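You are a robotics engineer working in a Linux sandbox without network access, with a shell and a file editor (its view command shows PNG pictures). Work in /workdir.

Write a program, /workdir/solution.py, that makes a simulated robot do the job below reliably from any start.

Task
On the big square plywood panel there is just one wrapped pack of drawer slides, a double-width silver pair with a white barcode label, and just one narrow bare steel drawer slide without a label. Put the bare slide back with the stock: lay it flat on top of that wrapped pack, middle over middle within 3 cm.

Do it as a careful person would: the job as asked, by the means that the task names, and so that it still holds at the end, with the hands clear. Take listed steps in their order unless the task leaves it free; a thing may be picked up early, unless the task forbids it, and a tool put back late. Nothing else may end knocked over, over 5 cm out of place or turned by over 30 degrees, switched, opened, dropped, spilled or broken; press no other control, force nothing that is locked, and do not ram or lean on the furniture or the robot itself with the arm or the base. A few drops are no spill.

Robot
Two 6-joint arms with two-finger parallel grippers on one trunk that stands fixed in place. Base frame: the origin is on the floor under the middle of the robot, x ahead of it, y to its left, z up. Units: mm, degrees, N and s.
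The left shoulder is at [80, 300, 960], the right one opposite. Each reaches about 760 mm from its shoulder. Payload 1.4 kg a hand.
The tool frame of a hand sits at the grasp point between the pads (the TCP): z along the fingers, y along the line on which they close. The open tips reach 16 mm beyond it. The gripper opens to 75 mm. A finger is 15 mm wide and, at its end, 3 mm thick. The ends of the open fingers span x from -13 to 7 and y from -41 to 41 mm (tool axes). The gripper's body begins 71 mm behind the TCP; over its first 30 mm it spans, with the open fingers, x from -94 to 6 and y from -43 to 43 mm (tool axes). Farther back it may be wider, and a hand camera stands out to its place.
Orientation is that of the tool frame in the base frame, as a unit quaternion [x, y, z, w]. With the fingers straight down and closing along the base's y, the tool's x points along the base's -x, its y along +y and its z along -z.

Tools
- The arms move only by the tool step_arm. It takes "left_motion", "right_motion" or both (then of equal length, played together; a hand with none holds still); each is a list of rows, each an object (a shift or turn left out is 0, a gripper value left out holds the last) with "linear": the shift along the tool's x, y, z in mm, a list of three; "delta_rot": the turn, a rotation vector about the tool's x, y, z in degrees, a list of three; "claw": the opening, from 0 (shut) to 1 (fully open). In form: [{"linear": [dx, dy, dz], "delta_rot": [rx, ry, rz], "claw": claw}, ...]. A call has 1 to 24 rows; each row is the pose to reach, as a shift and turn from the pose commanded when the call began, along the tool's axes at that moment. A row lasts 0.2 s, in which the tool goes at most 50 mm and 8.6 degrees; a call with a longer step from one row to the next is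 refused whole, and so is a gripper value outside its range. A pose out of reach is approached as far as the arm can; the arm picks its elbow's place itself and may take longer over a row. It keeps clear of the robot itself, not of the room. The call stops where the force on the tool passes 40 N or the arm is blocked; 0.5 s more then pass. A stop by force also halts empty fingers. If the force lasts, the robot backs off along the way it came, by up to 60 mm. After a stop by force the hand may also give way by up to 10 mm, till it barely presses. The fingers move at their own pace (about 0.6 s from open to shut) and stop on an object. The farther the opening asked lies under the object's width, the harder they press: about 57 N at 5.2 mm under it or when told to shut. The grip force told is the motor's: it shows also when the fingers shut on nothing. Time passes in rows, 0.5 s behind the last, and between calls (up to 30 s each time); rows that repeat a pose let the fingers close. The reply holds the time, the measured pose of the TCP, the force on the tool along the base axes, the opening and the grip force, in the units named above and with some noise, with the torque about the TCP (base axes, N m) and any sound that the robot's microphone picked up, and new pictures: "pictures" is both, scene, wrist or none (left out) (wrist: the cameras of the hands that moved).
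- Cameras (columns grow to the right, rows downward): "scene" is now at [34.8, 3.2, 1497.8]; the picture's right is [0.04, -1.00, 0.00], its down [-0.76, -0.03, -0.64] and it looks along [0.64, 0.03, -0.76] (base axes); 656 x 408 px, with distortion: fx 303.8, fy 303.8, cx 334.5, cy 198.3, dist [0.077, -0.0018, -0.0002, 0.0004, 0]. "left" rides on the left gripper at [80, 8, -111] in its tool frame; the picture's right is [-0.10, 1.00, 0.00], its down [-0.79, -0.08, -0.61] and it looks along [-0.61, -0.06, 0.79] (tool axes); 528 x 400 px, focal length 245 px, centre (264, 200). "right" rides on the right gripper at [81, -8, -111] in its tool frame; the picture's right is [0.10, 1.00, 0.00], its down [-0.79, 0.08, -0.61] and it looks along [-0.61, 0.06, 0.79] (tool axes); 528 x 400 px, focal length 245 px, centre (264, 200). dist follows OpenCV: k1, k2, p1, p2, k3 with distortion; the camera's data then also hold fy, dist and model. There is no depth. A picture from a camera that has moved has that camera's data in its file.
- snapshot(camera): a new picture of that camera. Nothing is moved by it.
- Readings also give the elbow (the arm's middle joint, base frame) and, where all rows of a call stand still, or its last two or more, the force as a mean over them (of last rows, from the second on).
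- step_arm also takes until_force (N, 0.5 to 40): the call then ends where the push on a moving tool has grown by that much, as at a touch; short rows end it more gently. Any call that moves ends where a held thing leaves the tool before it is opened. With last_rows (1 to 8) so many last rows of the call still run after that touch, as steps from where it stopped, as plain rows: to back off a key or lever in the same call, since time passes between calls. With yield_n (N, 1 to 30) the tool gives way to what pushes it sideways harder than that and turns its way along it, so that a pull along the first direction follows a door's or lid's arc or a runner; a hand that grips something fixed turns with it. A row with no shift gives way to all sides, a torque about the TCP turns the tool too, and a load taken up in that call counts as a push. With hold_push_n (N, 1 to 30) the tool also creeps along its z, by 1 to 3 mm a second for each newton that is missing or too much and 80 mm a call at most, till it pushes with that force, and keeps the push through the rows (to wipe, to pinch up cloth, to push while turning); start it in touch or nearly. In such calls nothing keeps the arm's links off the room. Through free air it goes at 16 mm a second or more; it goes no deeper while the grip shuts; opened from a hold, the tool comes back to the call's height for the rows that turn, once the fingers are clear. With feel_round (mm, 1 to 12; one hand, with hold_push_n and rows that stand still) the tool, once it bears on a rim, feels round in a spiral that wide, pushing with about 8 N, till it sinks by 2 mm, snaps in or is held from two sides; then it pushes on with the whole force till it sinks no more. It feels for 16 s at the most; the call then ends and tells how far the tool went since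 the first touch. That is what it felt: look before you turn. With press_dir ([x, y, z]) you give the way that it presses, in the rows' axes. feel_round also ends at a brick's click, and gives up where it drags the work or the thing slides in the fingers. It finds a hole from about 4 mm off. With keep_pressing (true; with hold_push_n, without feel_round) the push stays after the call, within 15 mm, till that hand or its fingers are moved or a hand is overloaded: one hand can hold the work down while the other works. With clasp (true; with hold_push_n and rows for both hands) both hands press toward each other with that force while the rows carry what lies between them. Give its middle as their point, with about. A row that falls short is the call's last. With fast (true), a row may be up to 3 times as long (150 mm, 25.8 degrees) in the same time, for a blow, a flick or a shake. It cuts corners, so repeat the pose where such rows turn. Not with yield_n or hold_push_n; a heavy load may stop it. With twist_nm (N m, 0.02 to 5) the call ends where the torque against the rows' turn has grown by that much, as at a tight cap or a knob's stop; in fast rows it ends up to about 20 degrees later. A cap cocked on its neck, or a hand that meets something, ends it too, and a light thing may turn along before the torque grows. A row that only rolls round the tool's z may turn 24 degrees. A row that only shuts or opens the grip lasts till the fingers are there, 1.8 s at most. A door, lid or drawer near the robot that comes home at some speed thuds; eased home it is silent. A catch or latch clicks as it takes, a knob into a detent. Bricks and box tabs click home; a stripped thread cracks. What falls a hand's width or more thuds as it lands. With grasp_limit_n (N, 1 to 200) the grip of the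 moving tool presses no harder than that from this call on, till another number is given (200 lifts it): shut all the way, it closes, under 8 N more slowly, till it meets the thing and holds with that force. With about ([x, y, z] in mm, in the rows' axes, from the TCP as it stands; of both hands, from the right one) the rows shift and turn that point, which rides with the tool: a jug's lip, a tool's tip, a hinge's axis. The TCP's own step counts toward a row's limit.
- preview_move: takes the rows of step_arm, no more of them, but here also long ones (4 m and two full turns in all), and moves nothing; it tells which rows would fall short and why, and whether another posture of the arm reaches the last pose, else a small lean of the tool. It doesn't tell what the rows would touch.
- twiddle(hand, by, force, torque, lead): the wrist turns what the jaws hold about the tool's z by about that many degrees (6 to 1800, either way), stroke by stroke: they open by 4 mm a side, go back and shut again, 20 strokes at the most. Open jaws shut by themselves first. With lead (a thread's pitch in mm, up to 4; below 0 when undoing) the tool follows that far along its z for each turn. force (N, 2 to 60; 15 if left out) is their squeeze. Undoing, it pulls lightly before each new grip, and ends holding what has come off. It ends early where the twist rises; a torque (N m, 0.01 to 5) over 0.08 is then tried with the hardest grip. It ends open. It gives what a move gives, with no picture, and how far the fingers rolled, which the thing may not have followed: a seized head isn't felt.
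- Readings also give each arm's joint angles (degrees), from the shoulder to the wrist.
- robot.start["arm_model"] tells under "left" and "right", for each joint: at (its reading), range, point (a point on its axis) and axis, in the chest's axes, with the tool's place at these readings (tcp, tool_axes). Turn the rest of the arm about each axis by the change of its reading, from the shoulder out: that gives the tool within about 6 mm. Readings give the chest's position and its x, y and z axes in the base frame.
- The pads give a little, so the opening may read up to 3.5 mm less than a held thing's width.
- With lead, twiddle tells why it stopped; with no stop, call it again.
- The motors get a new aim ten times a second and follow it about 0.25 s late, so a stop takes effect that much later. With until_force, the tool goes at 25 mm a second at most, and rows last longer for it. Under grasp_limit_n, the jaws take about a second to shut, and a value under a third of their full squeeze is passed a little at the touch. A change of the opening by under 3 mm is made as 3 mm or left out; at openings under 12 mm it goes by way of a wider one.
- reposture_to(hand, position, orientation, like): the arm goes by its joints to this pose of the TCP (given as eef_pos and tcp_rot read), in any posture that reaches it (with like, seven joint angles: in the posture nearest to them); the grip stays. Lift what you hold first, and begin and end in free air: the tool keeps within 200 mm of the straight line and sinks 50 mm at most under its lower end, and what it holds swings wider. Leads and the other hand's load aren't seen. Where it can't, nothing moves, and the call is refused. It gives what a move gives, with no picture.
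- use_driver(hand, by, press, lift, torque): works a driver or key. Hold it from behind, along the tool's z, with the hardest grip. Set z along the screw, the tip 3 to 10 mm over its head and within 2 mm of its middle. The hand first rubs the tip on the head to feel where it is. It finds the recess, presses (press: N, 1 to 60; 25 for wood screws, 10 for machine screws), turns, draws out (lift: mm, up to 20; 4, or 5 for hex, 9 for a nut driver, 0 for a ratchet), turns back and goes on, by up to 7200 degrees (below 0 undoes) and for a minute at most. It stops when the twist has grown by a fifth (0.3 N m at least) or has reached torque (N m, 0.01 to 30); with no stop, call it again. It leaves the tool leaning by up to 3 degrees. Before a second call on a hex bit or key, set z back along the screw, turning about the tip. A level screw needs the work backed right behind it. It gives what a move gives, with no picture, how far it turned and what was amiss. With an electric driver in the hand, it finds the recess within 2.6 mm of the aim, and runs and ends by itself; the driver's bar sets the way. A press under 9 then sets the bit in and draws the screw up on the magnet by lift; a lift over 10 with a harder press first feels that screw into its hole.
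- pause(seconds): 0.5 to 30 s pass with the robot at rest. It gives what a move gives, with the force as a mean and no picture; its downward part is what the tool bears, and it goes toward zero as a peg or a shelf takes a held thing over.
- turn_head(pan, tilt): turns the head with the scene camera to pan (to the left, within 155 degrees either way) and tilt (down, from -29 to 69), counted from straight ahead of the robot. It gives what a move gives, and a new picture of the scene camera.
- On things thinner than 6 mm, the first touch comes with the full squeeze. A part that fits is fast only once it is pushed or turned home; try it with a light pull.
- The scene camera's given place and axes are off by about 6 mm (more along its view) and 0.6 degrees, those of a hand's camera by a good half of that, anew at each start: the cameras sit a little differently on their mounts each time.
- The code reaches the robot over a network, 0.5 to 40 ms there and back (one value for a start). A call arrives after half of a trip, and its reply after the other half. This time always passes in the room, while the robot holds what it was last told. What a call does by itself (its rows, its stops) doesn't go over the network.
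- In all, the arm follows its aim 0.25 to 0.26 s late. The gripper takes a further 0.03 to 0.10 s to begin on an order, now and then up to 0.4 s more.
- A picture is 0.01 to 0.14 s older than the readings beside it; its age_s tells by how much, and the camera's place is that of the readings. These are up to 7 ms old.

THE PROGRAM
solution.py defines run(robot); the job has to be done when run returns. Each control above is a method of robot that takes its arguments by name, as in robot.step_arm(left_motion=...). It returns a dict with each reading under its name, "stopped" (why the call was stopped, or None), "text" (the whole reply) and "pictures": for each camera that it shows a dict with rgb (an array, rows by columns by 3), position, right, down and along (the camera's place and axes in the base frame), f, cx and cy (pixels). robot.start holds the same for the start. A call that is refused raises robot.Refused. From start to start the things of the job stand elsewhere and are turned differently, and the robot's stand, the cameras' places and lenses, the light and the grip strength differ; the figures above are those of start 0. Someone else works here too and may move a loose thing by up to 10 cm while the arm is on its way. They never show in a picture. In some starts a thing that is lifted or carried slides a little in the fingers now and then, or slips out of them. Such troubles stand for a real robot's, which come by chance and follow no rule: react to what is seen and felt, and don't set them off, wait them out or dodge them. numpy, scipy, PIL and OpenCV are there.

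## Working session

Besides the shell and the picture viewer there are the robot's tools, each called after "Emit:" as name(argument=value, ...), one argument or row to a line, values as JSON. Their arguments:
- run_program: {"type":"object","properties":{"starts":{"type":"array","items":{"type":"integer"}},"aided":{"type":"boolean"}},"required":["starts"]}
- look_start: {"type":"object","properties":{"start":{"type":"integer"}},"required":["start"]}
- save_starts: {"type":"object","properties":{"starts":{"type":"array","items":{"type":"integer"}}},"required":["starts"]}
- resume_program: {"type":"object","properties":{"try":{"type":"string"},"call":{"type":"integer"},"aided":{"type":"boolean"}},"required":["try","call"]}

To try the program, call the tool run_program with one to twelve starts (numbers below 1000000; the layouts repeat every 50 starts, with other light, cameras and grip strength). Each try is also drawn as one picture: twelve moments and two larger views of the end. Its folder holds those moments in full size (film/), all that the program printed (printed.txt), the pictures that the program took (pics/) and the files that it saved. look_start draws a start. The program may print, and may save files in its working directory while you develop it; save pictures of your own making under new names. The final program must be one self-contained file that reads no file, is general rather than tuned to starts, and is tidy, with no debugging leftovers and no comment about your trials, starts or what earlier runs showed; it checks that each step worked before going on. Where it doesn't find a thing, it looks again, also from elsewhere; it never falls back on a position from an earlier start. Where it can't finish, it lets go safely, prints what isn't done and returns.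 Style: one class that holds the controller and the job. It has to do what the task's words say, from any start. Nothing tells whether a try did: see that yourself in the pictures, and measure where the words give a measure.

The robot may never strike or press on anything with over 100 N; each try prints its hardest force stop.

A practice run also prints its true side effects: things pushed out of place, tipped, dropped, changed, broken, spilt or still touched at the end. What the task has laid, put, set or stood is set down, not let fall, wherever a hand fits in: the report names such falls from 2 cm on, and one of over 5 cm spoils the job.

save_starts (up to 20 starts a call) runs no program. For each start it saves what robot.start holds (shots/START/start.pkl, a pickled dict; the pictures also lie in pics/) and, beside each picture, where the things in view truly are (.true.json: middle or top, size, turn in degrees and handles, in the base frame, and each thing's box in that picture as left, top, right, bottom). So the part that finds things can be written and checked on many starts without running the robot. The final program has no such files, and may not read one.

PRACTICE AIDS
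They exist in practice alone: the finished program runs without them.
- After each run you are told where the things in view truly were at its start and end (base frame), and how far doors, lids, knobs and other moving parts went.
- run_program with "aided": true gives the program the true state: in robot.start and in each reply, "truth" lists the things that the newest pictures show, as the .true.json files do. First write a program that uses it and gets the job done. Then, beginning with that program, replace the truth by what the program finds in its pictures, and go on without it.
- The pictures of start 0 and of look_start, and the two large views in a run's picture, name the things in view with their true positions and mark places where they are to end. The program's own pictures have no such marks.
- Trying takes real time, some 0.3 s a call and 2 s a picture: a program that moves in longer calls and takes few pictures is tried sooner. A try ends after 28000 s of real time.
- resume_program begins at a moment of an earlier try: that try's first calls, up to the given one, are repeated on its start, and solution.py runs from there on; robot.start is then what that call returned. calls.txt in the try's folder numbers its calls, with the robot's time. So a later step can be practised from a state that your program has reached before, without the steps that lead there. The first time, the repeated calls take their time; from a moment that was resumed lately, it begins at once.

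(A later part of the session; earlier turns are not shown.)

```bash
cd /workdir/src; ls -la; cat core.py
```

```text
total 264
drwxr-xr-x 3 agent agent  4096 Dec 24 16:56 .
drwxr-xr-x 7 agent agent  4096 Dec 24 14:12 ..
-rw-r--r-- 1 agent agent   386 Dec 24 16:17 build.py
-rw-r--r-- 1 agent agent   928 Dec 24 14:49 c1.py
-rw-r--r-- 1 agent agent  1316 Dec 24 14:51 c2.py
-rw-r--r-- 1 agent agent  1590 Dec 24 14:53 c3.py
-rw-r--r-- 1 agent agent   608 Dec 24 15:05 c4.py
-rw-r--r-- 1 agent agent   589 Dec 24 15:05 c5.py
-rw-r--r-- 1 agent agent  1043 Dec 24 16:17 c6.py
-rw-r--r-- 1 agent agent   796 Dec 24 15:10 c7.py
-rw-r--r-- 1 agent agent   687 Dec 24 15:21 c8.py
-rw-r--r-- 1 agent agent   455 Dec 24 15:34 c9.py
-rw-r--r-- 1 agent agent 27247 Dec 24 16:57 core.py
-rw-r--r-- 1 agent agent  1327 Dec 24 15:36 d1.py
-rw-r--r-- 1 agent agent  1685 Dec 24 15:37 d2.py
-rw-r--r-- 1 agent agent   669 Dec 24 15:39 d3.py
-rw-r--r-- 1 agent agent  1211 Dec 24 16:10 d4.py
-rw-r--r-- 1 agent agent  1420 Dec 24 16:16 d5.py
-rw-r--r-- 1 agent agent   819 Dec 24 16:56 d6.py
-rw-r--r-- 1 agent agent  2196 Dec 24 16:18 dev.py
-rw-r--r-- 1 agent agent  2577 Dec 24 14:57 dev_v1.py
-rw-r--r-- 1 agent agent  1246 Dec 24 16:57 drop.py
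-rw-r--r-- 1 agent agent  1290 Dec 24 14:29 exp.py
-rw-r--r-- 1 agent agent  2160 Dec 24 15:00 exp2.py
-rw-r--r-- 1 agent agent 51482 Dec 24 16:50 final_v1.py
-rw-r--r-- 1 agent agent  4398 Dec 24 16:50 fuzz.py
-rw-r--r-- 1 agent agent  7183 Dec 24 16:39 job.py
-rw-r--r-- 1 agent agent  5884 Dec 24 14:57 job_v1.py
-rw-r--r-- 1 agent agent   771 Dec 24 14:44 lg.py
-rw-r--r-- 1 agent agent  1996 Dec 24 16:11 mover.py
-rw-r--r-- 1 agent agent  1033 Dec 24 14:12 plantest.py
-rw-r--r-- 1 agent agent   385 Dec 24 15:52 res.py
-rw-r--r-- 1 agent agent 17365 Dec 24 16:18 see.py
-rw-r--r-- 1 agent agent  1128 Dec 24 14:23 show.py
-rw-r--r-- 1 agent agent   296 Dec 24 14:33 summ.py
-rw-r--r-- 1 agent agent   799 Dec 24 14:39 v1.py
drwxr-xr-x 2 agent agent  4096 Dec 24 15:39 v2
-rw-r--r-- 1 agent agent   924 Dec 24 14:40 v2.py
-rw-r--r-- 1 agent agent  1138 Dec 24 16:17 v3.py
-rw-r--r-- 1 agent agent   748 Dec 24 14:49 v4.py
-rw-r--r-- 1 agent agent  1484 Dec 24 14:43 vt.py
"""Lay the bare drawer slide on top of the wrapped pack, middle over middle."""
import contextlib

import cv2
import numpy as np
from scipy import ndimage, stats
from scipy.spatial.transform import Rotation

# The work (mm).
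PANEL_Z = 932.0
SLIDE_LENGTH, SLIDE_WIDTH, SLIDE_HEIGHT = 500.0, 45.0, 13.0
PACK_LENGTH, PACK_WIDTH, PACK_HEIGHT = 505.0, 93.0, 15.0
SLIDE_SIZE = np.array([SLIDE_LENGTH, SLIDE_WIDTH, SLIDE_HEIGHT])
PACK_SIZE = np.array([PACK_LENGTH, PACK_WIDTH, PACK_HEIGHT])
PACK_TOP = PANEL_Z + PACK_HEIGHT
SLIDE_WEIGHT = 5.4

# The arms (mm). Model joints: azimuth, shoulder, elbow, wrist pitch, wrist swing, roll.
SIDES = {"left": 1, "right": -1}
SHOULDER_OFFSET, UPPER_ARM, FOREARM, WRIST, HAND, TCP_OFFSET = 20.0, 264.0, 252.3, 73.8, 167.3, 44.3
JOINT_LOW = np.array([-140.0, -80.0, 10.0, -95.0, -84.0, -115.0])
JOINT_HIGH = np.array([140.0, 110.0, 155.0, 99.0, 84.0, 115.0])
JOINT_STIFFNESS = np.array([80.0, 80.0, 80.0, 10.0, 10.0, 10.0])
PARK_JOINTS = np.array([62.0, -8.0, 80.0, 80.0, 0.0, 30.0])
# Outer corners of the gripper's body and of its camera, in the tool frame.
HAND_HULL = np.array([[x, y, -71.0] for x in (-94, 6) for y in (-46, 46)]
                     + [[102.0, y, -100.0] for y in (-28, 28)])
# Rods (from, to, radius) that enclose the fingers, the gripper's body and the camera.
HAND_LINKS = [([0, -25, 0], [0, 25, 0], 26), ([-15, -25, -40], [-15, 25, -40], 40),
              ([-44, -20, -85], [-44, 20, -85], 66), ([-44, 0, -100], [-44, 0, -167], 52),
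              ([-20, 0, -150], [85, 0, -115], 32)]

# The job (mm, N, degrees).
HEAD_POSES = [(0, 48), (20, 44), (-20, 44), (0, 60), (8, 38), (-8, 54)]
HOVER = 42.0          # height of the fingertips for the last look before they go down
CARRY_HEIGHT = 46.0   # height of the carried slide over the pack
TRAILING = 0.02       # share of its way by which the soft arm stays behind
DRAG_PRESS = 6.0      # push of the fingertips on a slide that they draw along
DRAG_SLACK = 13.0     # way that they go before it follows
HOOK_BACK = 40.0      # how far behind its middle they go down to hook it
EDGE_MARGIN = 32.0    # least distance of its middle from the panel's front edge
EASY_REACH = 515.0    # x up to which a hand can take it from straight above
TOLERANCE = 21.0      # middle to middle, leaving room for the error of the camera
ROUNDS = 30


class SlideStacker:
    """Controller and job.

    The job goes in rounds: park the arms, find the slide and the pack, and do the next useful
    thing. A step that does not work out raises RuntimeError, and the next round looks afresh.

    A bar pose is (x, y, z, heading, roll, pitch): the slide's middle as it would lie flat, the
    height of its lowest long edge, and its turns. Roll tips it about that edge. A grip is
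    (hand, lean, offset, width): the fingers close across the slide, leaning along it. With a
    width of 0 they are shut and empty, and the bar pose is that of their tips.
    """

    def __init__(self, robot):
        self.robot = robot
        self.reply = robot.start
        self.aim = {hand: self.tool_reading(hand) for hand in SIDES}  # commanded poses
        self.load = 0.0                    # weight that the command makes up for
        self.held = None                   # grip with which the slide is held
        self.pack = None                   # bar pose
        self.slide = None                  # bar pose
        self.edge = None                   # the panel's front edge, x = offset + slope * y
        self.obstacles = np.zeros((0, 2))
        self.surveyed = None               # view of the last survey
        self.bare_pack = None              # view, pose and match of the pack with nothing on it
        self.sight_error = np.zeros(2)     # from the scene camera's places to those of the hands
        self.lay_error = np.zeros(2)       # how far off its aim the slide comes to lie
        self.flicker = 60                  # pixels that may change without anything having moved
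        self.laid = False                  # whether the slide was last set down on the pack
        self.stalls = 0                    # rounds for which the slide has stayed where it is
        self.misses = 0                    # grips that missed it

    # ------------------------------------------------------------------ geometry

    @staticmethod
    def unit(heading):
        angle = np.radians(heading)
        return np.stack([np.cos(angle), np.sin(angle)], -1)

    @staticmethod
    def wrap(angle, period=360.0):
        return (angle + period / 2) % period - period / 2

    @staticmethod
    def turn(axes, *angles):
        angles = np.stack(np.broadcast_arrays(*angles), -1)
        matrices = Rotation.from_euler(axes, angles.reshape(-1, len(axes)), degrees=True).as_matrix()
        return matrices.reshape(angles.shape[:-1] + (3, 3))

    @staticmethod
    def stack(*columns):
        return np.stack(np.broadcast_arrays(*columns), -1).astype(float)

    @staticmethod
    def arm_root(hand):
        return np.array([60.0, 300.0 * SIDES[hand], 960.0])

    def joints(self, hand, position, axes):
        """Inverse kinematics; gives the joints and the span from shoulder to wrist."""
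        x, y, z = axes[..., 0], axes[..., 1], axes[..., 2]
        wrist = position - HAND * z - TCP_OFFSET * x - self.arm_root(hand)
        azimuth = np.arctan2(wrist[..., 1], wrist[..., 0])
        out = self.stack(np.cos(azimuth), np.sin(azimuth), 0)
        pitch = np.arctan2((z * out).sum(-1), z[..., 2]) % (2 * np.pi)
        reach = np.hypot(wrist[..., 0], wrist[..., 1]) - SHOULDER_OFFSET - WRIST * np.sin(pitch)
        rise = wrist[..., 2] - WRIST * np.cos(pitch)
        span = np.hypot(reach, rise)
        elbow = np.arccos(np.clip((span ** 2 - UPPER_ARM ** 2 - FOREARM ** 2) / (2 * UPPER_ARM * FOREARM),
                                  -1, np.cos(np.radians(JOINT_LOW[2] + 2))))
        shoulder = np.arctan2(reach, rise) - np.arctan2(FOREARM * np.sin(elbow), UPPER_ARM + FOREARM * np.cos(elbow))
        swing = np.arcsin(np.clip(z[..., 1] * out[..., 0] - z[..., 0] * out[..., 1], -1, 1))
        swing_axis = out * np.cos(pitch)[..., None] - self.stack(0, 0, np.sin(pitch))
        roll = np.arctan2((y * swing_axis).sum(-1), (x * swing_axis).sum(-1))
        return np.degrees(self.stack(azimuth, shoulder, elbow, pitch - shoulder - elbow, swing, roll)), span

    def forward(self, hand, joints):
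        azimuth, shoulder, elbow, bend, swing, roll = np.radians(joints)
        out = np.array([np.cos(azimuth), np.sin(azimuth), 0.0])

        def link(angle):
            return out * np.sin(angle) + [0.0, 0.0, np.cos(angle)]

        pitch = shoulder + elbow + bend
        wrist = (self.arm_root(hand) + SHOULDER_OFFSET * out + UPPER_ARM * link(shoulder)
                 + FOREARM * link(shoulder + elbow) + WRIST * link(pitch))
        z = link(pitch) * np.cos(swing) + np.array([-out[1], out[0], 0.0]) * np.sin(swing)
        swing_axis = link(pitch + np.pi / 2)
        x = swing_axis * np.cos(roll) - np.cross(z, swing_axis) * np.sin(roll)
        return wrist + HAND * z + TCP_OFFSET * x, np.stack([x, np.cross(z, x), z], 1)

    def strain(self, hand, position, axes):
        """0 for an easy pose, 1 at the limit of the arm."""
        joints, span = self.joints(hand, position, axes)
        parts = [(span - 486) / 23, (joints[..., 3] - 85) / 12, (np.abs(joints[..., 5]) - 102) / 10,
                 (np.abs(joints[..., 4]) - 60) / 15, (joints[..., 2] - 135) / 15]
        return np.maximum(np.max(parts, 0), 0)

    def seat(self, lean, offset):
        """Place of the TCP in the slide's axes, from the middle of its underside."""
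        cos, sin = np.cos(np.radians(lean)), np.sin(np.radians(lean))
        return self.stack(offset - 3 * cos - 11 * sin, 0, 16 * cos + np.maximum(7 * sin, -13 * sin))

    def underside(self, bar, width=SLIDE_WIDTH):
        """Axes of the slide, and the way from the point of a bar pose to the middle of its underside."""
        axes = self.turn("ZYX", bar[..., 3], bar[..., 5], bar[..., 4])
        flat = self.turn("Z", bar[..., 3])
        return axes, np.sign(bar[..., 4:5]) * width / 2 * (axes[..., 1] - flat[..., 1])

    def tool_pose(self, grip, bar):
        _, lean, offset, width = grip
        axes, shift = self.underside(bar, width)
        position = bar[..., :3] + shift + (axes @ self.seat(lean, offset)[..., None])[..., 0]
        position[..., :2] += self.sight_error
        return position, axes @ self.turn("Y", 180.0 - lean)

    def bar_strain(self, grip, bar):
        return self.strain(grip[0], *self.tool_pose(grip, bar))

    def hand_bottom(self, grip, bar):
        position, axes = self.tool_pose(grip, bar)
        return position[..., 2] + (axes[..., 2, :] @ HAND_HULL.T).min(-1)

    def gap(self, bar, points, length=SLIDE_LENGTH, width=SLIDE_WIDTH):
        """Distance from a bar's outline to the nearest of the points."""
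        if not len(points):
            return np.full(bar.shape[:-1], np.inf)
        away = points - bar[..., None, :2]
        along = np.abs((away * self.unit(bar[..., None, 3])).sum(-1)) - length / 2
        across = np.abs((away * self.unit(bar[..., None, 3] + 90)).sum(-1)) - width / 2
        return np.hypot(np.maximum(along, 0), np.maximum(across, 0)).min(-1)

    def outline(self, bar, length, width):
        grid = self.stack(np.linspace(-length / 2, length / 2, 21)[:, None], [-width / 2, 0, width / 2])
        return bar[:2] + grid.reshape(-1, 2) @ np.array([self.unit(bar[3]), self.unit(bar[3] + 90)])

    def inside_edge(self, point):
        """How far a point lies behind the panel's front edge."""
        return point[..., 0] - self.edge[0] - self.edge[1] * point[..., 1]

    # ------------------------------------------------------------------ motion

    def tool_reading(self, hand):
        return (np.array(self.reply[hand + "_eef_pos"], float),
                Rotation.from_quat(self.reply[hand + "_tcp_rot"]).as_matrix())

    def bar_reading(self, grip, near):
        position, axes = self.tool_reading(grip[0])
        slide_axes = axes @ self.turn("Y", grip[1] - 180.0)
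        heading, pitch, roll = Rotation.from_matrix(slide_axes).as_euler("ZYX", degrees=True)
        bar = np.array([0, 0, 0, near[3] + self.wrap(heading - near[3]), roll, pitch])
        bar[:3] = position - self.tool_pose(grip, bar)[0]
        return bar

    def motor_aim(self, hand, position, axes, load):
        """The command, within the joints' ranges, under which the soft arm bears a load at this pose."""
        joints = np.clip(self.joints(hand, position, axes)[0], JOINT_LOW, JOINT_HIGH)
        height = self.forward(hand, joints)[0][2]
        levers = np.array([self.forward(hand, joints + step)[0][2] - height for step in 0.01 * np.eye(6)])
        sag = np.degrees(load * levers / 1000 / np.radians(0.01) / JOINT_STIFFNESS)
        return self.forward(hand, np.clip(joints + sag, JOINT_LOW, JOINT_HIGH))

    def play(self, hand, poses, step=30.0, claw=None, pictures=None, rest=0):
        """Run the tool through poses, at most step mm a row."""
        rows, last = [], self.aim[hand]
        for position, axes in poses:
            turn = Rotation.from_matrix(last[1].T @ axes).as_rotvec(degrees=True)
            count = int(max(np.linalg.norm(position - last[0]) / step, np.linalg.norm(turn) / min(step / 4, 7.5))) + 1
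            rows += [(last[0] + (position - last[0]) * part,
                      last[1] @ Rotation.from_rotvec(turn * part, degrees=True).as_matrix())
                     for part in np.arange(1, count + 1) / count]
            last = (position, axes)
        rows += [last] * rest
        for first in range(0, len(rows), 24):
            origin, frame = self.aim[hand]
            chunk = rows[first:first + 24]
            motion = [{"linear": (frame.T @ (position - origin)).tolist(),
                       "delta_rot": Rotation.from_matrix(frame.T @ axes).as_rotvec(degrees=True).tolist(),
                       **({} if claw is None else {"claw": claw})} for position, axes in chunk]
            wanted = {"pictures": pictures} if pictures and first + 24 >= len(rows) else {}
            self.reply = self.robot.step_arm(**{hand + "_motion": motion}, **wanted)
            self.aim[hand] = chunk[-1]
            if self.reply["stopped"] or "out of reach" in self.reply["text"]:
                self.aim[hand] = self.tool_reading(hand)
            if self.reply["stopped"]:
                raise RuntimeError(self.reply["stopped"])

    def transit(self, hand, joints, **options):
        """Move the empty hand by its joints, high over the panel."""
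        start = self.joints(hand, *self.aim[hand])[0]
        count = int(np.abs(joints - start).sum() / 9) + 2
        floor = min(self.aim[hand][0][2], self.forward(hand, joints)[0][2])
        poses = []
        for part in np.arange(1, count + 1) / count:
            position, axes = self.forward(hand, start + (joints - start) * part)
            if part < 1:
                position[2] = max(position[2], min(floor + 300 * min(part, 1 - part), PANEL_Z + 125))
            poses.append(self.motor_aim(hand, position, axes, 0.0))
        self.play(hand, poses, step=45.0, **options)

    def park(self, hand):
        """Take a hand to its place beside the trunk, out of the camera's view."""
        side = SIDES[hand]
        joints = PARK_JOINTS * [side, 1, 1, 1, side, side]
        home = self.forward(hand, joints)
        position, axes = self.aim[hand]
        if np.linalg.norm(home[0] - position) < 5:
            return
        if position[2] < PANEL_Z + 40:
            self.play(hand, [self.motor_aim(hand, position + [0, 0, rise], axes, 0.0)
                             for rise in np.linspace(0, PANEL_Z + 70 - position[2], 5)[1:]])
        self.transit(hand, joints)
        with contextlib.suppress(self.robot.Refused):
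            self.reply = self.robot.reposture_to(hand=hand, position=home[0].tolist(),
                                                 orientation=Rotation.from_matrix(home[1]).as_quat().tolist(),
                                                 like=self.reply[hand + "_joint angles"])
            self.aim[hand] = home

    def move(self, grip, bars, load=0.0, step=12.0, **options):
        """Take the hand through bar poses, while the load that it makes up for goes over to load."""
        bars = np.atleast_2d(bars)
        loads = np.linspace(self.load, load, min(len(bars), 3) + 1)[1:]
        poses = [self.motor_aim(grip[0], *self.tool_pose(grip, bar), loads[min(index, len(loads) - 1)])
                 for index, bar in enumerate(bars)]
        self.load = load
        self.play(grip[0], poses, step=step, **options)

    def settle(self, grip, bar, load=0.0, **options):
        """Go to a bar pose and take out the error that the readings show; gives the trim used."""
        self.move(grip, bar, load)
        trim = np.clip(bar - self.bar_reading(grip, bar), [-15, -15, -15, -4, -4, -4], [15, 15, 15, 4, 4, 4])
        self.move(grip, bar + trim, load, **options)
        return trim

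    def touch_down(self, grip, bar, **options):
        """Lower the hand till it lags behind its command, so that it rests lightly on what is below."""
        bar = bar.copy()
        self.move(grip, bar + [0, 0, 8, 0, 0, 0], self.load, step=30.0 if self.load else 10.0)
        bar[2] -= 6
        give = 4 + 0.012 * np.linalg.norm(bar[:2] - self.arm_root(grip[0])[:2])
        for _ in range(5):
            self.move(grip, bar, -1.0, step=8.0)
            lag = self.bar_reading(grip, bar)[2] - bar[2]
            if lag > give:
                bar[2] += lag - give
                self.move(grip, bar, -1.0, step=8.0, **options)
                return bar
            bar[2] -= max(give - lag + 2, 7)
        raise RuntimeError("nothing was felt under the hand")

    def set_fingers(self, hand, opening, **options):
        self.play(hand, [self.aim[hand]], claw=opening / 75.0, **options)

    def holding(self, hand):
        return SLIDE_WIDTH / 2 < self.reply[hand + "_grip_width"] < SLIDE_WIDTH + 4

    # ------------------------------------------------------------------ planning

    def grasp_options(self, grip, spots, heading):
        """Cost and roll of the best way to take a slide that lies at each of the spots."""
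        rolls = np.array([0, -4, 4, -8, 8, -11, 11])
        bars = self.stack(spots[:, None, 0], spots[:, None, 1], PANEL_Z, heading, rolls, 0)
        strain = self.bar_strain(grip, bars)
        above = np.min([self.bar_strain(grip, bars + [0, 0, HOVER, 0, extra, 0]) for extra in (-14, 0, 14)], 0)
        cost = 25 * strain ** 2 + 8 * above ** 2 + 0.004 * grip[1] ** 2
        cost += (0.25 + self.misses) * rolls ** 2 + 60 * (np.abs(rolls) > 8)
        cost[(strain > 1) | (above > 1.2)] = np.inf
        palms = spots + grip[2] * self.unit(heading)
        fingers = palms[:, None] + self.stack([-12, 12, -12, 12], [-41, -41, 41, 41]) @ self.turn("Z", -heading)[:2, :2]
        on_pack = self.pack_gap(palms[:, None]) + self.pack_gap(spots[:, None]) == 0
        cost[(self.pack_gap(fingers) < 8) & ~on_pack] = np.inf
        cost[self.gap(self.stack(*palms.T, 0, heading), self.obstacles, 200, 100) < 10] = np.inf
        return cost.min(1), rolls[cost.argmin(1)]

    def laying_option(self, grip, heading):
        """Cost and bar pose of the best way to lay the slide on the pack: in line, and little tipped."""
        skew, roll, short = np.meshgrid([0, -4, 4, -15, 15, -30, 30, -50, 50, -70, 70, 90],
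                                        np.arange(-68, 69, 2), [0, 6, 12], indexing="ij")
        final = heading + self.wrap(self.pack[3] + skew - heading, 180)
        toward = self.arm_root(grip[0])[:2] - self.pack[:2]
        middle = self.pack[:2] + TRAILING * (self.pack - self.slide)[:2] - self.lay_error
        spot = middle + short[..., None] * toward / np.linalg.norm(toward)
        bars = self.stack(spot[..., 0], spot[..., 1], PACK_TOP, final, roll, 0)
        strain = self.bar_strain(grip, bars)
        cost = (0.7 * np.abs(roll) + 1.2 * np.maximum(np.abs(roll) - 50, 0) + 4 * np.abs(skew)
                + 2.5 * short + 30 * strain ** 2)
        cost[(strain > 1) | (self.hand_bottom(grip, bars) < PACK_TOP + 6)] = np.inf
        best = np.unravel_index(cost.argmin(), cost.shape)
        return cost[best], bars[best]

    def grips(self, offsets=(0,)):
        for hand in SIDES:
            for heading in self.slide[3] + np.array([0, 180]):
                for lean in range(-30, 36, 5):
                    for offset in offsets:
                        yield (hand, lean, offset, SLIDE_WIDTH), self.wrap(heading)

    def free_spots(self):
        """Places on the panel to which the slide can be moved straight, without turning it."""
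        along, across = np.meshgrid(np.arange(-340, 341, 20), [0, -20, -40, -70, -110, 15, 50], indexing="ij")
        heading = self.slide[3]
        inward = self.unit(heading + 90) * np.sign(self.unit(heading + 90)[0])
        moves = along.reshape(-1, 1) * self.unit(heading) + across.reshape(-1, 1) * inward
        ways = self.slide[:2] + moves[:, None] * np.linspace(0.2, 1, 5)[:, None]
        bars = self.stack(ways[..., 0], ways[..., 1], 0, heading, 0, 0)
        things = np.vstack([self.obstacles, self.outline(self.pack, PACK_LENGTH + 40, PACK_WIDTH + 8)])
        free = self.gap(bars, things).min(1) >= min(25, self.gap(self.slide, things) - 1)
        free &= self.inside_edge(ways[:, -1]) >= min(45, self.inside_edge(self.slide) - 3)
        free &= (np.linalg.norm(moves, axis=1) > 25) & (self.clearance(bars[:, -1]) > 12)
        effort = 0.03 * np.abs(along) + 0.1 * np.abs(across)
        return ways[free, -1], effort.ravel()[free]

    def plan(self):
        """Action, grip, start and goal that lay the slide, or first shift it to where that is easier; or None."""
        spots, effort = self.free_spots()
        spots = np.vstack([self.slide[:2], spots])
        worth = np.full(len(spots), np.inf)
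        flat = self.slide[2] == PACK_TOP or self.clearance(self.slide) > 0
        best = (np.inf, None)
        for grip, heading in self.grips():
            laying, goal = self.laying_option(grip, heading)
            if np.isfinite(laying):
                taking, rolls = self.grasp_options(grip, spots, heading)
                worth = np.minimum(worth, taking + laying)
                if flat and taking[0] + laying < best[0]:
                    start = self.stack(*self.slide[:3], heading, rolls[0], 0)
                    best = (taking[0] + laying, (self.lay, grip, start, goal))
        worth[1:] += effort + 22
        useful = np.r_[0, 1 + np.flatnonzero(worth[1:] < best[0])]
        if len(useful) > 1:
            for grip, heading in self.grips((0, -60, 60, -110, 110, -160, 160, -195, 195, -225, 225)):
                if np.isinf(self.grasp_options(grip, spots[:1], heading)[0][0]):
                    continue
                taking, rolls = self.grasp_options(grip, spots[useful], heading)
                cost = worth[useful] + 0.5 * (taking + taking[0]) + 0.02 * abs(grip[2])
                pick = 1 + cost[1:].argmin()
                if cost[pick] < best[0]:
                    start = self.stack(*self.slide[:3], heading, rolls[0], 0)
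                    goal = self.stack(*spots[useful[pick]], PANEL_Z, heading, rolls[pick], 0)
                    best = (cost[pick], (self.shift, grip, start, goal))
        return best[1]

    def tipped(self, grip, bars):
        """The way through bars with the least roll that keeps it in reach; the first and last roll stay."""
        rolls = np.arange(-80, 81, 2.0)
        grid = np.repeat(bars[:, None], len(rolls), 1)
        grid[..., 4] = rolls
        strain = self.bar_strain(grip, grid)
        cost = 60 * strain ** 2 + 0.05 * np.abs(rolls)
        bend = 0.1 * (rolls[:, None] - rolls) ** 2
        total, choices = 0.1 * (rolls - bars[0, 4]) ** 2, []
        for row in cost[1:]:
            choices.append((total + bend).argmin(1))
            total = (total + bend).min(1) + row
        index = [np.abs(rolls - bars[-1, 4]).argmin()]
        for choice in reversed(choices):
            index.insert(0, choice[index[0]])
        way = bars.copy()
        way[1:-1, 4] = rolls[index[1:-1]]
        return way, strain[np.arange(len(bars)), index].max()

    def route(self, grip, start, goal):
        """Bar poses that lift the slide and carry it over the goal, clear of what stands about."""
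        robot_parts = np.array([[150.0, y] for y in range(-400, 401, 50)])
        things = np.vstack([self.obstacles, robot_parts])
        lifted, above = self.off_edge(start), self.hover(grip, goal, CARRY_HEIGHT)
        lifted[2] = above[2]
        along = self.unit(start[3]) * ((goal - start)[:2] @ self.unit(start[3]))
        best = (np.inf, None)
        for shift in ((goal - lifted)[:2] / 2, along, (goal - lifted)[:2] - along):
            for turned in (0.5, 0.0, 1.0):
                via = lifted + self.stack(*shift, 0, turned * (goal - start)[3], 0, 0)
                corners = np.array([start, lifted, via, above])
                length = np.r_[0, np.cumsum(np.linalg.norm(np.diff(corners, axis=0) * [1, 1, 2, 4, 0, 0], axis=1) + 1)]
                marks = np.unique(np.r_[np.arange(0, length[-1] - 5, 17.0), length[-1]])
                way, strain = self.tipped(grip, np.array([np.interp(marks, length, column) for column in corners.T]).T)
                cost = (5 * max(70 - self.gap(way, things).min(), 0) + 200 * max(strain - 1, 0)
                        + 0.05 * length[-1] + 0.1 * np.abs(way[:, 4]).mean())
                if cost < best[0]:
                    best = (cost, way)
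        return best[1]

    def off_edge(self, bar):
        """The bar pose moved in from the panel's edge, so that a slide that slips there stays on the panel."""
        return bar + [np.clip(55 - self.inside_edge(bar), 0, 25), 0, 0, 0, 0, 0]

    def hover(self, grip, bar, height):
        """The pose that high over a bar pose, rolled as far as the arm needs."""
        bars = bar + self.stack(0, 0, height, 0, np.arange(-16, 17, 2), 0)
        return bars[(self.bar_strain(grip, bars) ** 2 + 0.04 * np.abs(bars[:, 4] - bar[4])).argmin()]

    def pointer(self, tips):
        """Grip and first bar pose with which the shut fingers best follow these places, or None."""
        skew, roll = np.meshgrid([0, -15, 15, -30, 30, -45, 45], np.arange(-66, 67, 3), indexing="ij")
        best = (np.inf, None)
        for (hand, lean, offset, _), heading in self.grips():
            grip = (hand, lean, offset, 0.0)
            bars = self.stack(*tips.T, heading + skew[..., None], roll[..., None], 0)
            first = bars[..., 0, :]
            above = np.min([self.bar_strain(grip, first + [0, 0, HOVER, 0, extra, 0]) for extra in (-14, 0, 14)], 0)
            strain = np.maximum(self.bar_strain(grip, bars).max(-1), above - 0.2)
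            cost = 60 * strain ** 2 + np.abs(roll) + 0.03 * skew ** 2 + 0.01 * lean ** 2
            cost[(strain > 1) | (self.hand_bottom(grip, first) < tips[0, 2] - 8)] = np.inf
            pick = np.unravel_index(cost.argmin(), cost.shape)
            if cost[pick] < best[0]:
                best = (cost[pick], (grip, first[pick]))
        return best[1]

    def drag_holds(self, forward):
        """Where the fingertips can start to draw the slide forward, and how far past its middle they then are.

        They hook behind a slide that may lean on the pack and press on the top of a free one. Where
        the one has not moved it, they try the other.
        """
        holds = [(self.slide[:3] + [0, 0, SLIDE_HEIGHT], DRAG_SLACK)]
        behind = self.slide[:2] - HOOK_BACK * forward
        if (self.clearance(self.slide) < 8) != (self.stalls % 2):
            if self.pack_gap((behind + 6 * self.unit(np.arange(0, 360, 45)))[:, None]).max() == 0:
                holds.insert(0, (np.r_[behind, PACK_TOP], -SLIDE_WIDTH / 2))
            elif self.pack_gap(np.linspace(behind, self.slide[:2], 5)) > 10:
                holds.insert(0, (np.r_[behind, PANEL_Z], -SLIDE_WIDTH / 2))
        return holds

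    def drag_way(self):
        """The move across itself that brings the slide nearer to an arm and clear of the pack, or None."""
        lengths = np.r_[0, np.arange(10, 131, 5), -np.arange(10, 131, 5)]
        moves = lengths[:, None] * self.unit(self.slide[3] + 90)
        ways = self.slide[:2] + moves[:, None] * np.linspace(0.2, 1, 5)[:, None]
        bars = self.stack(ways[..., 0], ways[..., 1], 0, self.slide[3], 0, 0)
        ends, room = ways[:, -1], self.clearance(bars)
        cost = (np.maximum(ends[:, 0] - EASY_REACH, 0) + 0.5 * np.maximum(50 - self.inside_edge(ends), 0)
                + 3 * np.maximum(45 - room[:, -1], 0) + 0.1 * np.abs(lengths))
        allowed = (self.inside_edge(ends) >= EDGE_MARGIN) & (self.gap(bars, self.obstacles).min(1) > 15)
        allowed &= room.min(1) >= min(room[0, 0], 15)
        if self.slide[2] < PACK_TOP and room[0, 0] == 0:
            allowed &= self.pack_gap(ways[:, :1]) > self.pack_gap(ways[0, :1])
        cost[1:][~allowed[1:]] = np.inf
        return moves[cost.argmin()] if cost.argmin() else None
```

```bash
cd /workdir/src; cat job.py; cat dev.py; cat drop.py; cat build.py
```

```text
    # ------------------------------------------------------------------ the job

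    def reach_over(self, grip, bar, opening):
        """Bring the empty hand over a bar pose and look again; gives the trim that lands it there."""
        hand = grip[0]
        high = self.tool_pose(grip, self.hover(grip, bar, HOVER + 45))
        self.transit(hand, np.clip(self.joints(hand, *high)[0], JOINT_LOW, JOINT_HIGH), claw=opening / 75.0)
        trim = self.settle(grip, self.hover(grip, bar, HOVER), pictures="both")
        if self.disturbed():
            self.note("hover", grip, bar)
            raise RuntimeError("something on the panel has been moved")
        self.sight_slide(hand, self.slide[:2] + grip[2] * self.unit(bar[3]))
        self.note("hover", grip, bar)
        return trim * [1, 1, 0, 1, 1, 1]

    def take(self, grip, bar):
        """Grip the slide; gives how far from the bar pose the readings put it."""
        self.touch_down(grip, bar + self.reach_over(grip, bar, 75.0))
        self.set_fingers(grip[0], 0.0)
        self.held, self.laid = grip, False
        self.note("grip", grip, bar)
        if abs(self.reply[grip[0] + "_grip_width"] - SLIDE_WIDTH) > 3.5:
            self.misses += 1
            raise RuntimeError("the fingers missed the slide")
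        return (self.bar_reading(grip, bar) - bar) * [1, 1, 0, 1, 0, 0]

    def let_go(self, hand):
        """Open the fingers a little, so that the slide settles flat, and draw them out along themselves."""
        self.set_fingers(hand, max(55.0, min(self.reply[hand + "_grip_width"] + 8, 75.0)))
        self.held, self.load = None, 0.0
        position, axes = self.aim[hand]
        away = np.array([0, 0, 1.0]) - axes[:, 2]
        away /= np.linalg.norm(away)
        self.play(hand, [self.motor_aim(hand, position + way * away, axes, 0.0) for way in (15, 30, 45, 65)], step=10.0)

    def shift(self, grip, start, goal):
        """Move the slide to a better place on the panel."""
        error = self.take(grip, start)
        way = np.linspace(start, goal, int(np.linalg.norm((goal - start)[:2]) / 15) + 2) + error
        way[:, 2] = start[2]
        way[:-1] = [self.off_edge(bar) for bar in way[:-1]]
        way = np.array([self.hover(grip, bar, 16) for bar in way])
        load = SLIDE_WEIGHT * 250 / (250 + abs(grip[2]))
        self.move(grip, way[:1], load, step=8.0)
        self.move(grip, way[1:], load, step=16.0)
        trim = self.settle(grip, way[-1], load) * [1, 1, 0, 1, 1, 1]
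        self.note("shifted", grip, goal)
        self.touch_down(grip, goal + error + trim)
        self.let_go(grip[0])

    def lay(self, grip, start, goal):
        """Carry the slide over the pack and set it down there; back to its place if the pack has gone."""
        error = self.take(grip, start)
        way = self.route(grip, start + error, goal + error)
        lift = min(np.argmax(way[:, 2] > way[-1, 2] - 1) + 1, len(way) - 1)
        self.move(grip, way[1:lift], SLIDE_WEIGHT, step=10.0)
        self.move(grip, way[lift:], SLIDE_WEIGHT, step=30.0, pictures="scene")
        if not self.holding(grip[0]):
            raise RuntimeError("the slide has left the fingers")
        self.note("over", grip, way[-1])
        if self.disturbed(way[-1] - error):
            print("Putting the slide back: something on the panel has been moved")
            self.move(grip, way[lift - 1:-1][::-1], SLIDE_WEIGHT, step=30.0)
            self.touch_down(grip, start + error)
        else:
            self.touch_down(grip, goal + error)
            self.laid = self.holding(grip[0])
        self.note("set", grip, goal + error)
        self.let_go(grip[0])

    def drag(self, way):
        """Draw the slide across itself by way with the shut fingertips; False if they cannot get at it."""
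        forward = way / np.linalg.norm(way)
        for tips, lead in self.drag_holds(forward):
            travel = self.slide[:2] + way + lead * forward - tips[:2]
            found = self.pointer(np.array([tips, tips + [*travel, 0]]))
            if found:
                break
        else:
            return False
        grip, bar = found
        command = self.touch_down(grip, bar + self.reach_over(grip, bar, 0.0))
        self.laid = False
        end = self.bar_reading(grip, bar)[:2] + travel
        if lead < 0:
            command[:2] += min(HOOK_BACK - 5, travel @ forward) * forward
            self.move(grip, command, self.load, step=8.0)
        self.move(grip, command, -DRAG_PRESS, step=20.0)
        for _ in range(3):
            rest = end - self.bar_reading(grip, bar)[:2]
            if rest @ forward < 4:
                break
            command[:2] += rest
            self.move(grip, command, -DRAG_PRESS, step=8.0)
        self.note("dragged", grip, bar)
        bar[:3] = self.bar_reading(grip, bar)[:3]
        self.move(grip, [bar, bar + [0, 0, 25, 0, 0, 0], self.hover(grip, bar, 60)], 0.0, step=20.0)
        return True

    def recover(self):
        """After a step has failed: set down what the fingers still hold, and open them."""
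        grip, self.load = self.held, 0.0
        if grip is None:
            return
        if self.holding(grip[0]):
            bar = self.bar_reading(grip, self.slide)
            bar[2], bar[5] = min(bar[2], PANEL_Z), 0
            with contextlib.suppress(RuntimeError):
                self.touch_down(grip, bar)
        self.let_go(grip[0])

    def advance(self):
        """Do the next useful thing; False if there is none."""
        step, way = self.plan(), self.drag_way()
        self.tell(step, way)
        if step is None:
            return way is not None and self.drag(way)
        action, grip, start, goal = step
        awkward = abs(start[4]) >= 8 and self.slide[2] < PACK_TOP and not self.stalls
        if not (awkward and way is not None and np.linalg.norm(way) >= 20 and self.drag(way)):
            action(grip, start, goal)
        return True

    def work(self):
        """Go on till the slide has been set down and is seen to lie on the middle of the pack."""
        for rounds_left in range(ROUNDS, -1, -1):
            try:
                self.recover()
                if not self.survey():
                    print("Not done: the slide and the pack are not both to be found.")
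                    return
                miss = self.slide[:2] - self.pack[:2]
                if self.laid and self.slide[2] == PACK_TOP:
                    if np.linalg.norm(miss) < TOLERANCE:
                        print(f"Done: the slide lies on the pack, {np.linalg.norm(miss):.0f} mm from its middle.")
                        return
                    self.lay_error = np.clip(self.lay_error + 0.6 * miss, -15, 15)
                if not rounds_left or not self.advance():
                    print(f"Not done: the slide is {np.linalg.norm(miss):.0f} mm from the middle of the pack, "
                          "and it could not be taken and set down there.")
                    return
            except (RuntimeError, self.robot.Refused) as problem:
                print("Trying again:", problem)
        print("Not done: the arms could not be cleared for a last look at the slide.")


import pickle
np.set_printoptions(precision=1, suppress=True, linewidth=200)


class Spy:
    def __init__(self, robot):
        self.robot, self.start, self.log, self.Refused = robot, robot.start, [["start", robot.start, None]], robot.Refused

    def __getattr__(self, name):
        def call(**kw):
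            reply = getattr(self.robot, name)(**kw)
            self.log.append([name, reply, None])
            return reply
        return call


class Dev(SlideStacker):
    def truth(self, name):
        for t in self.reply.get("truth", []):
            if t["name"] == name:
                return t

    def note(self, tag, grip, bar):
        self.robot.log[-1][0] = tag
        self.robot.log[-1][2] = dict(grip=grip, bar=bar.copy(), read=self.bar_reading(grip, bar), aim=self.aim[grip[0]], slide=self.slide, pack=self.pack)
        t = self.truth("drawer slide") if self.reply.get("pictures") else None
        if tag == "hover":
            print(f" hover n{self.count} w{self.sight_error.round().astype(int)}/{self.match:.2f}")
        if tag == "over":
            print(" over", *([f"foot {t['foot_top_z'][0]:.0f} z {t['centre'][2]:.0f}"] if t else []))

    def tell(self, step, way):
        print(" plan", *([step[0].__name__, step[1][:3], int(step[2][4]), step[3][[0, 1, 3, 4]].astype(int)] if step else []), "" if way is None else f"DRAG {way}")

    def locate(self, view):
        self.robot.log[-1][0] = "survey"
        super().locate(view)
        s, p = (self.truth(n) for n in ("drawer slide", "wrapped drawer slide pack"))
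        out = f"S {self.slide[:4].astype(int)} m{self.match:.2f} e{self.inside_edge(self.slide):.0f} gap {self.clearance(self.slide):.0f} miss {(self.slide - self.pack)[:2].astype(int)}"
        if s and p:
            true = np.array(s["centre"][:2]) - p["centre"][:2]
            out += f" TRUE {true.astype(int)} z{s['centre'][2]:.0f} t{s['tilt']} yaw{self.wrap(s['yaw'] - p['yaw'], 180):.0f} abs{(self.slide[:2] - s['centre'][:2]).astype(int)}"
        print(out.replace("[ ", "[").replace("  ", " "))


def run(robot):
    spy = Spy(robot)
    try:
        Dev(spy).work()
    finally:
        pickle.dump(spy.log, open("log.pkl", "wb"))


class Drop(Dev):
    dropped = False

    def lay(self, grip, start, goal):
        if self.dropped:
            return super().lay(grip, start, goal)
        self.dropped = True
        key = int(self.truth("wrapped drawer slide pack")["centre"][0])
        distance = DROPS.get(key, [0, 25, 40, 55, 70, 80, 95][key % 7])
        error = self.take(grip, start)
        way = self.route(grip, start + error, goal + error)
        lift = np.argmax(way[:, 2] > way[-1, 2] - 1) + 1
        across = np.abs((way - way[-1])[:, :2] @ self.unit(goal[3] + 90))
        last = max(np.argmax(across <= distance + 0.1), lift)
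        self.move(grip, way[1:lift], SLIDE_WEIGHT, step=10.0)
        self.move(grip, way[lift:last + 1], SLIDE_WEIGHT, step=30.0, pictures="scene")
        print("FORCED DROP at", distance, round(across[last]), "z", self.truth("drawer slide")["centre"][2])
        self.set_fingers(grip[0], 60.0)
        self.aim[grip[0]] = self.tool_reading(grip[0])
        self.held = None
        raise RuntimeError("forced")


DROPS = {812: 90, 805: 130, 756: 0, 763: 60, 736: 30, 719: 100, 770: 160}


def run(robot):
    spy = Spy(robot)
    try:
        Drop(spy).work()
    finally:
        pickle.dump(spy.log, open("log.pkl", "wb"))
import re
t=''.join(open(f'/workdir/src/{n}.py').read() for n in('core','see','job'))
t=''.join(l for l in t.splitlines(True) if not re.match(r'\s*self\.(note\(|tell\(|match = |count = )',l))
t+='\n\ndef run(robot):\n    SlideStacker(robot).work()\n'
open('/workdir/solution.py','w').write(t)
print(len(t.splitlines()),[(i+1,len(l)) for i,l in enumerate(t.splitlines()) if len(l)>120])
```

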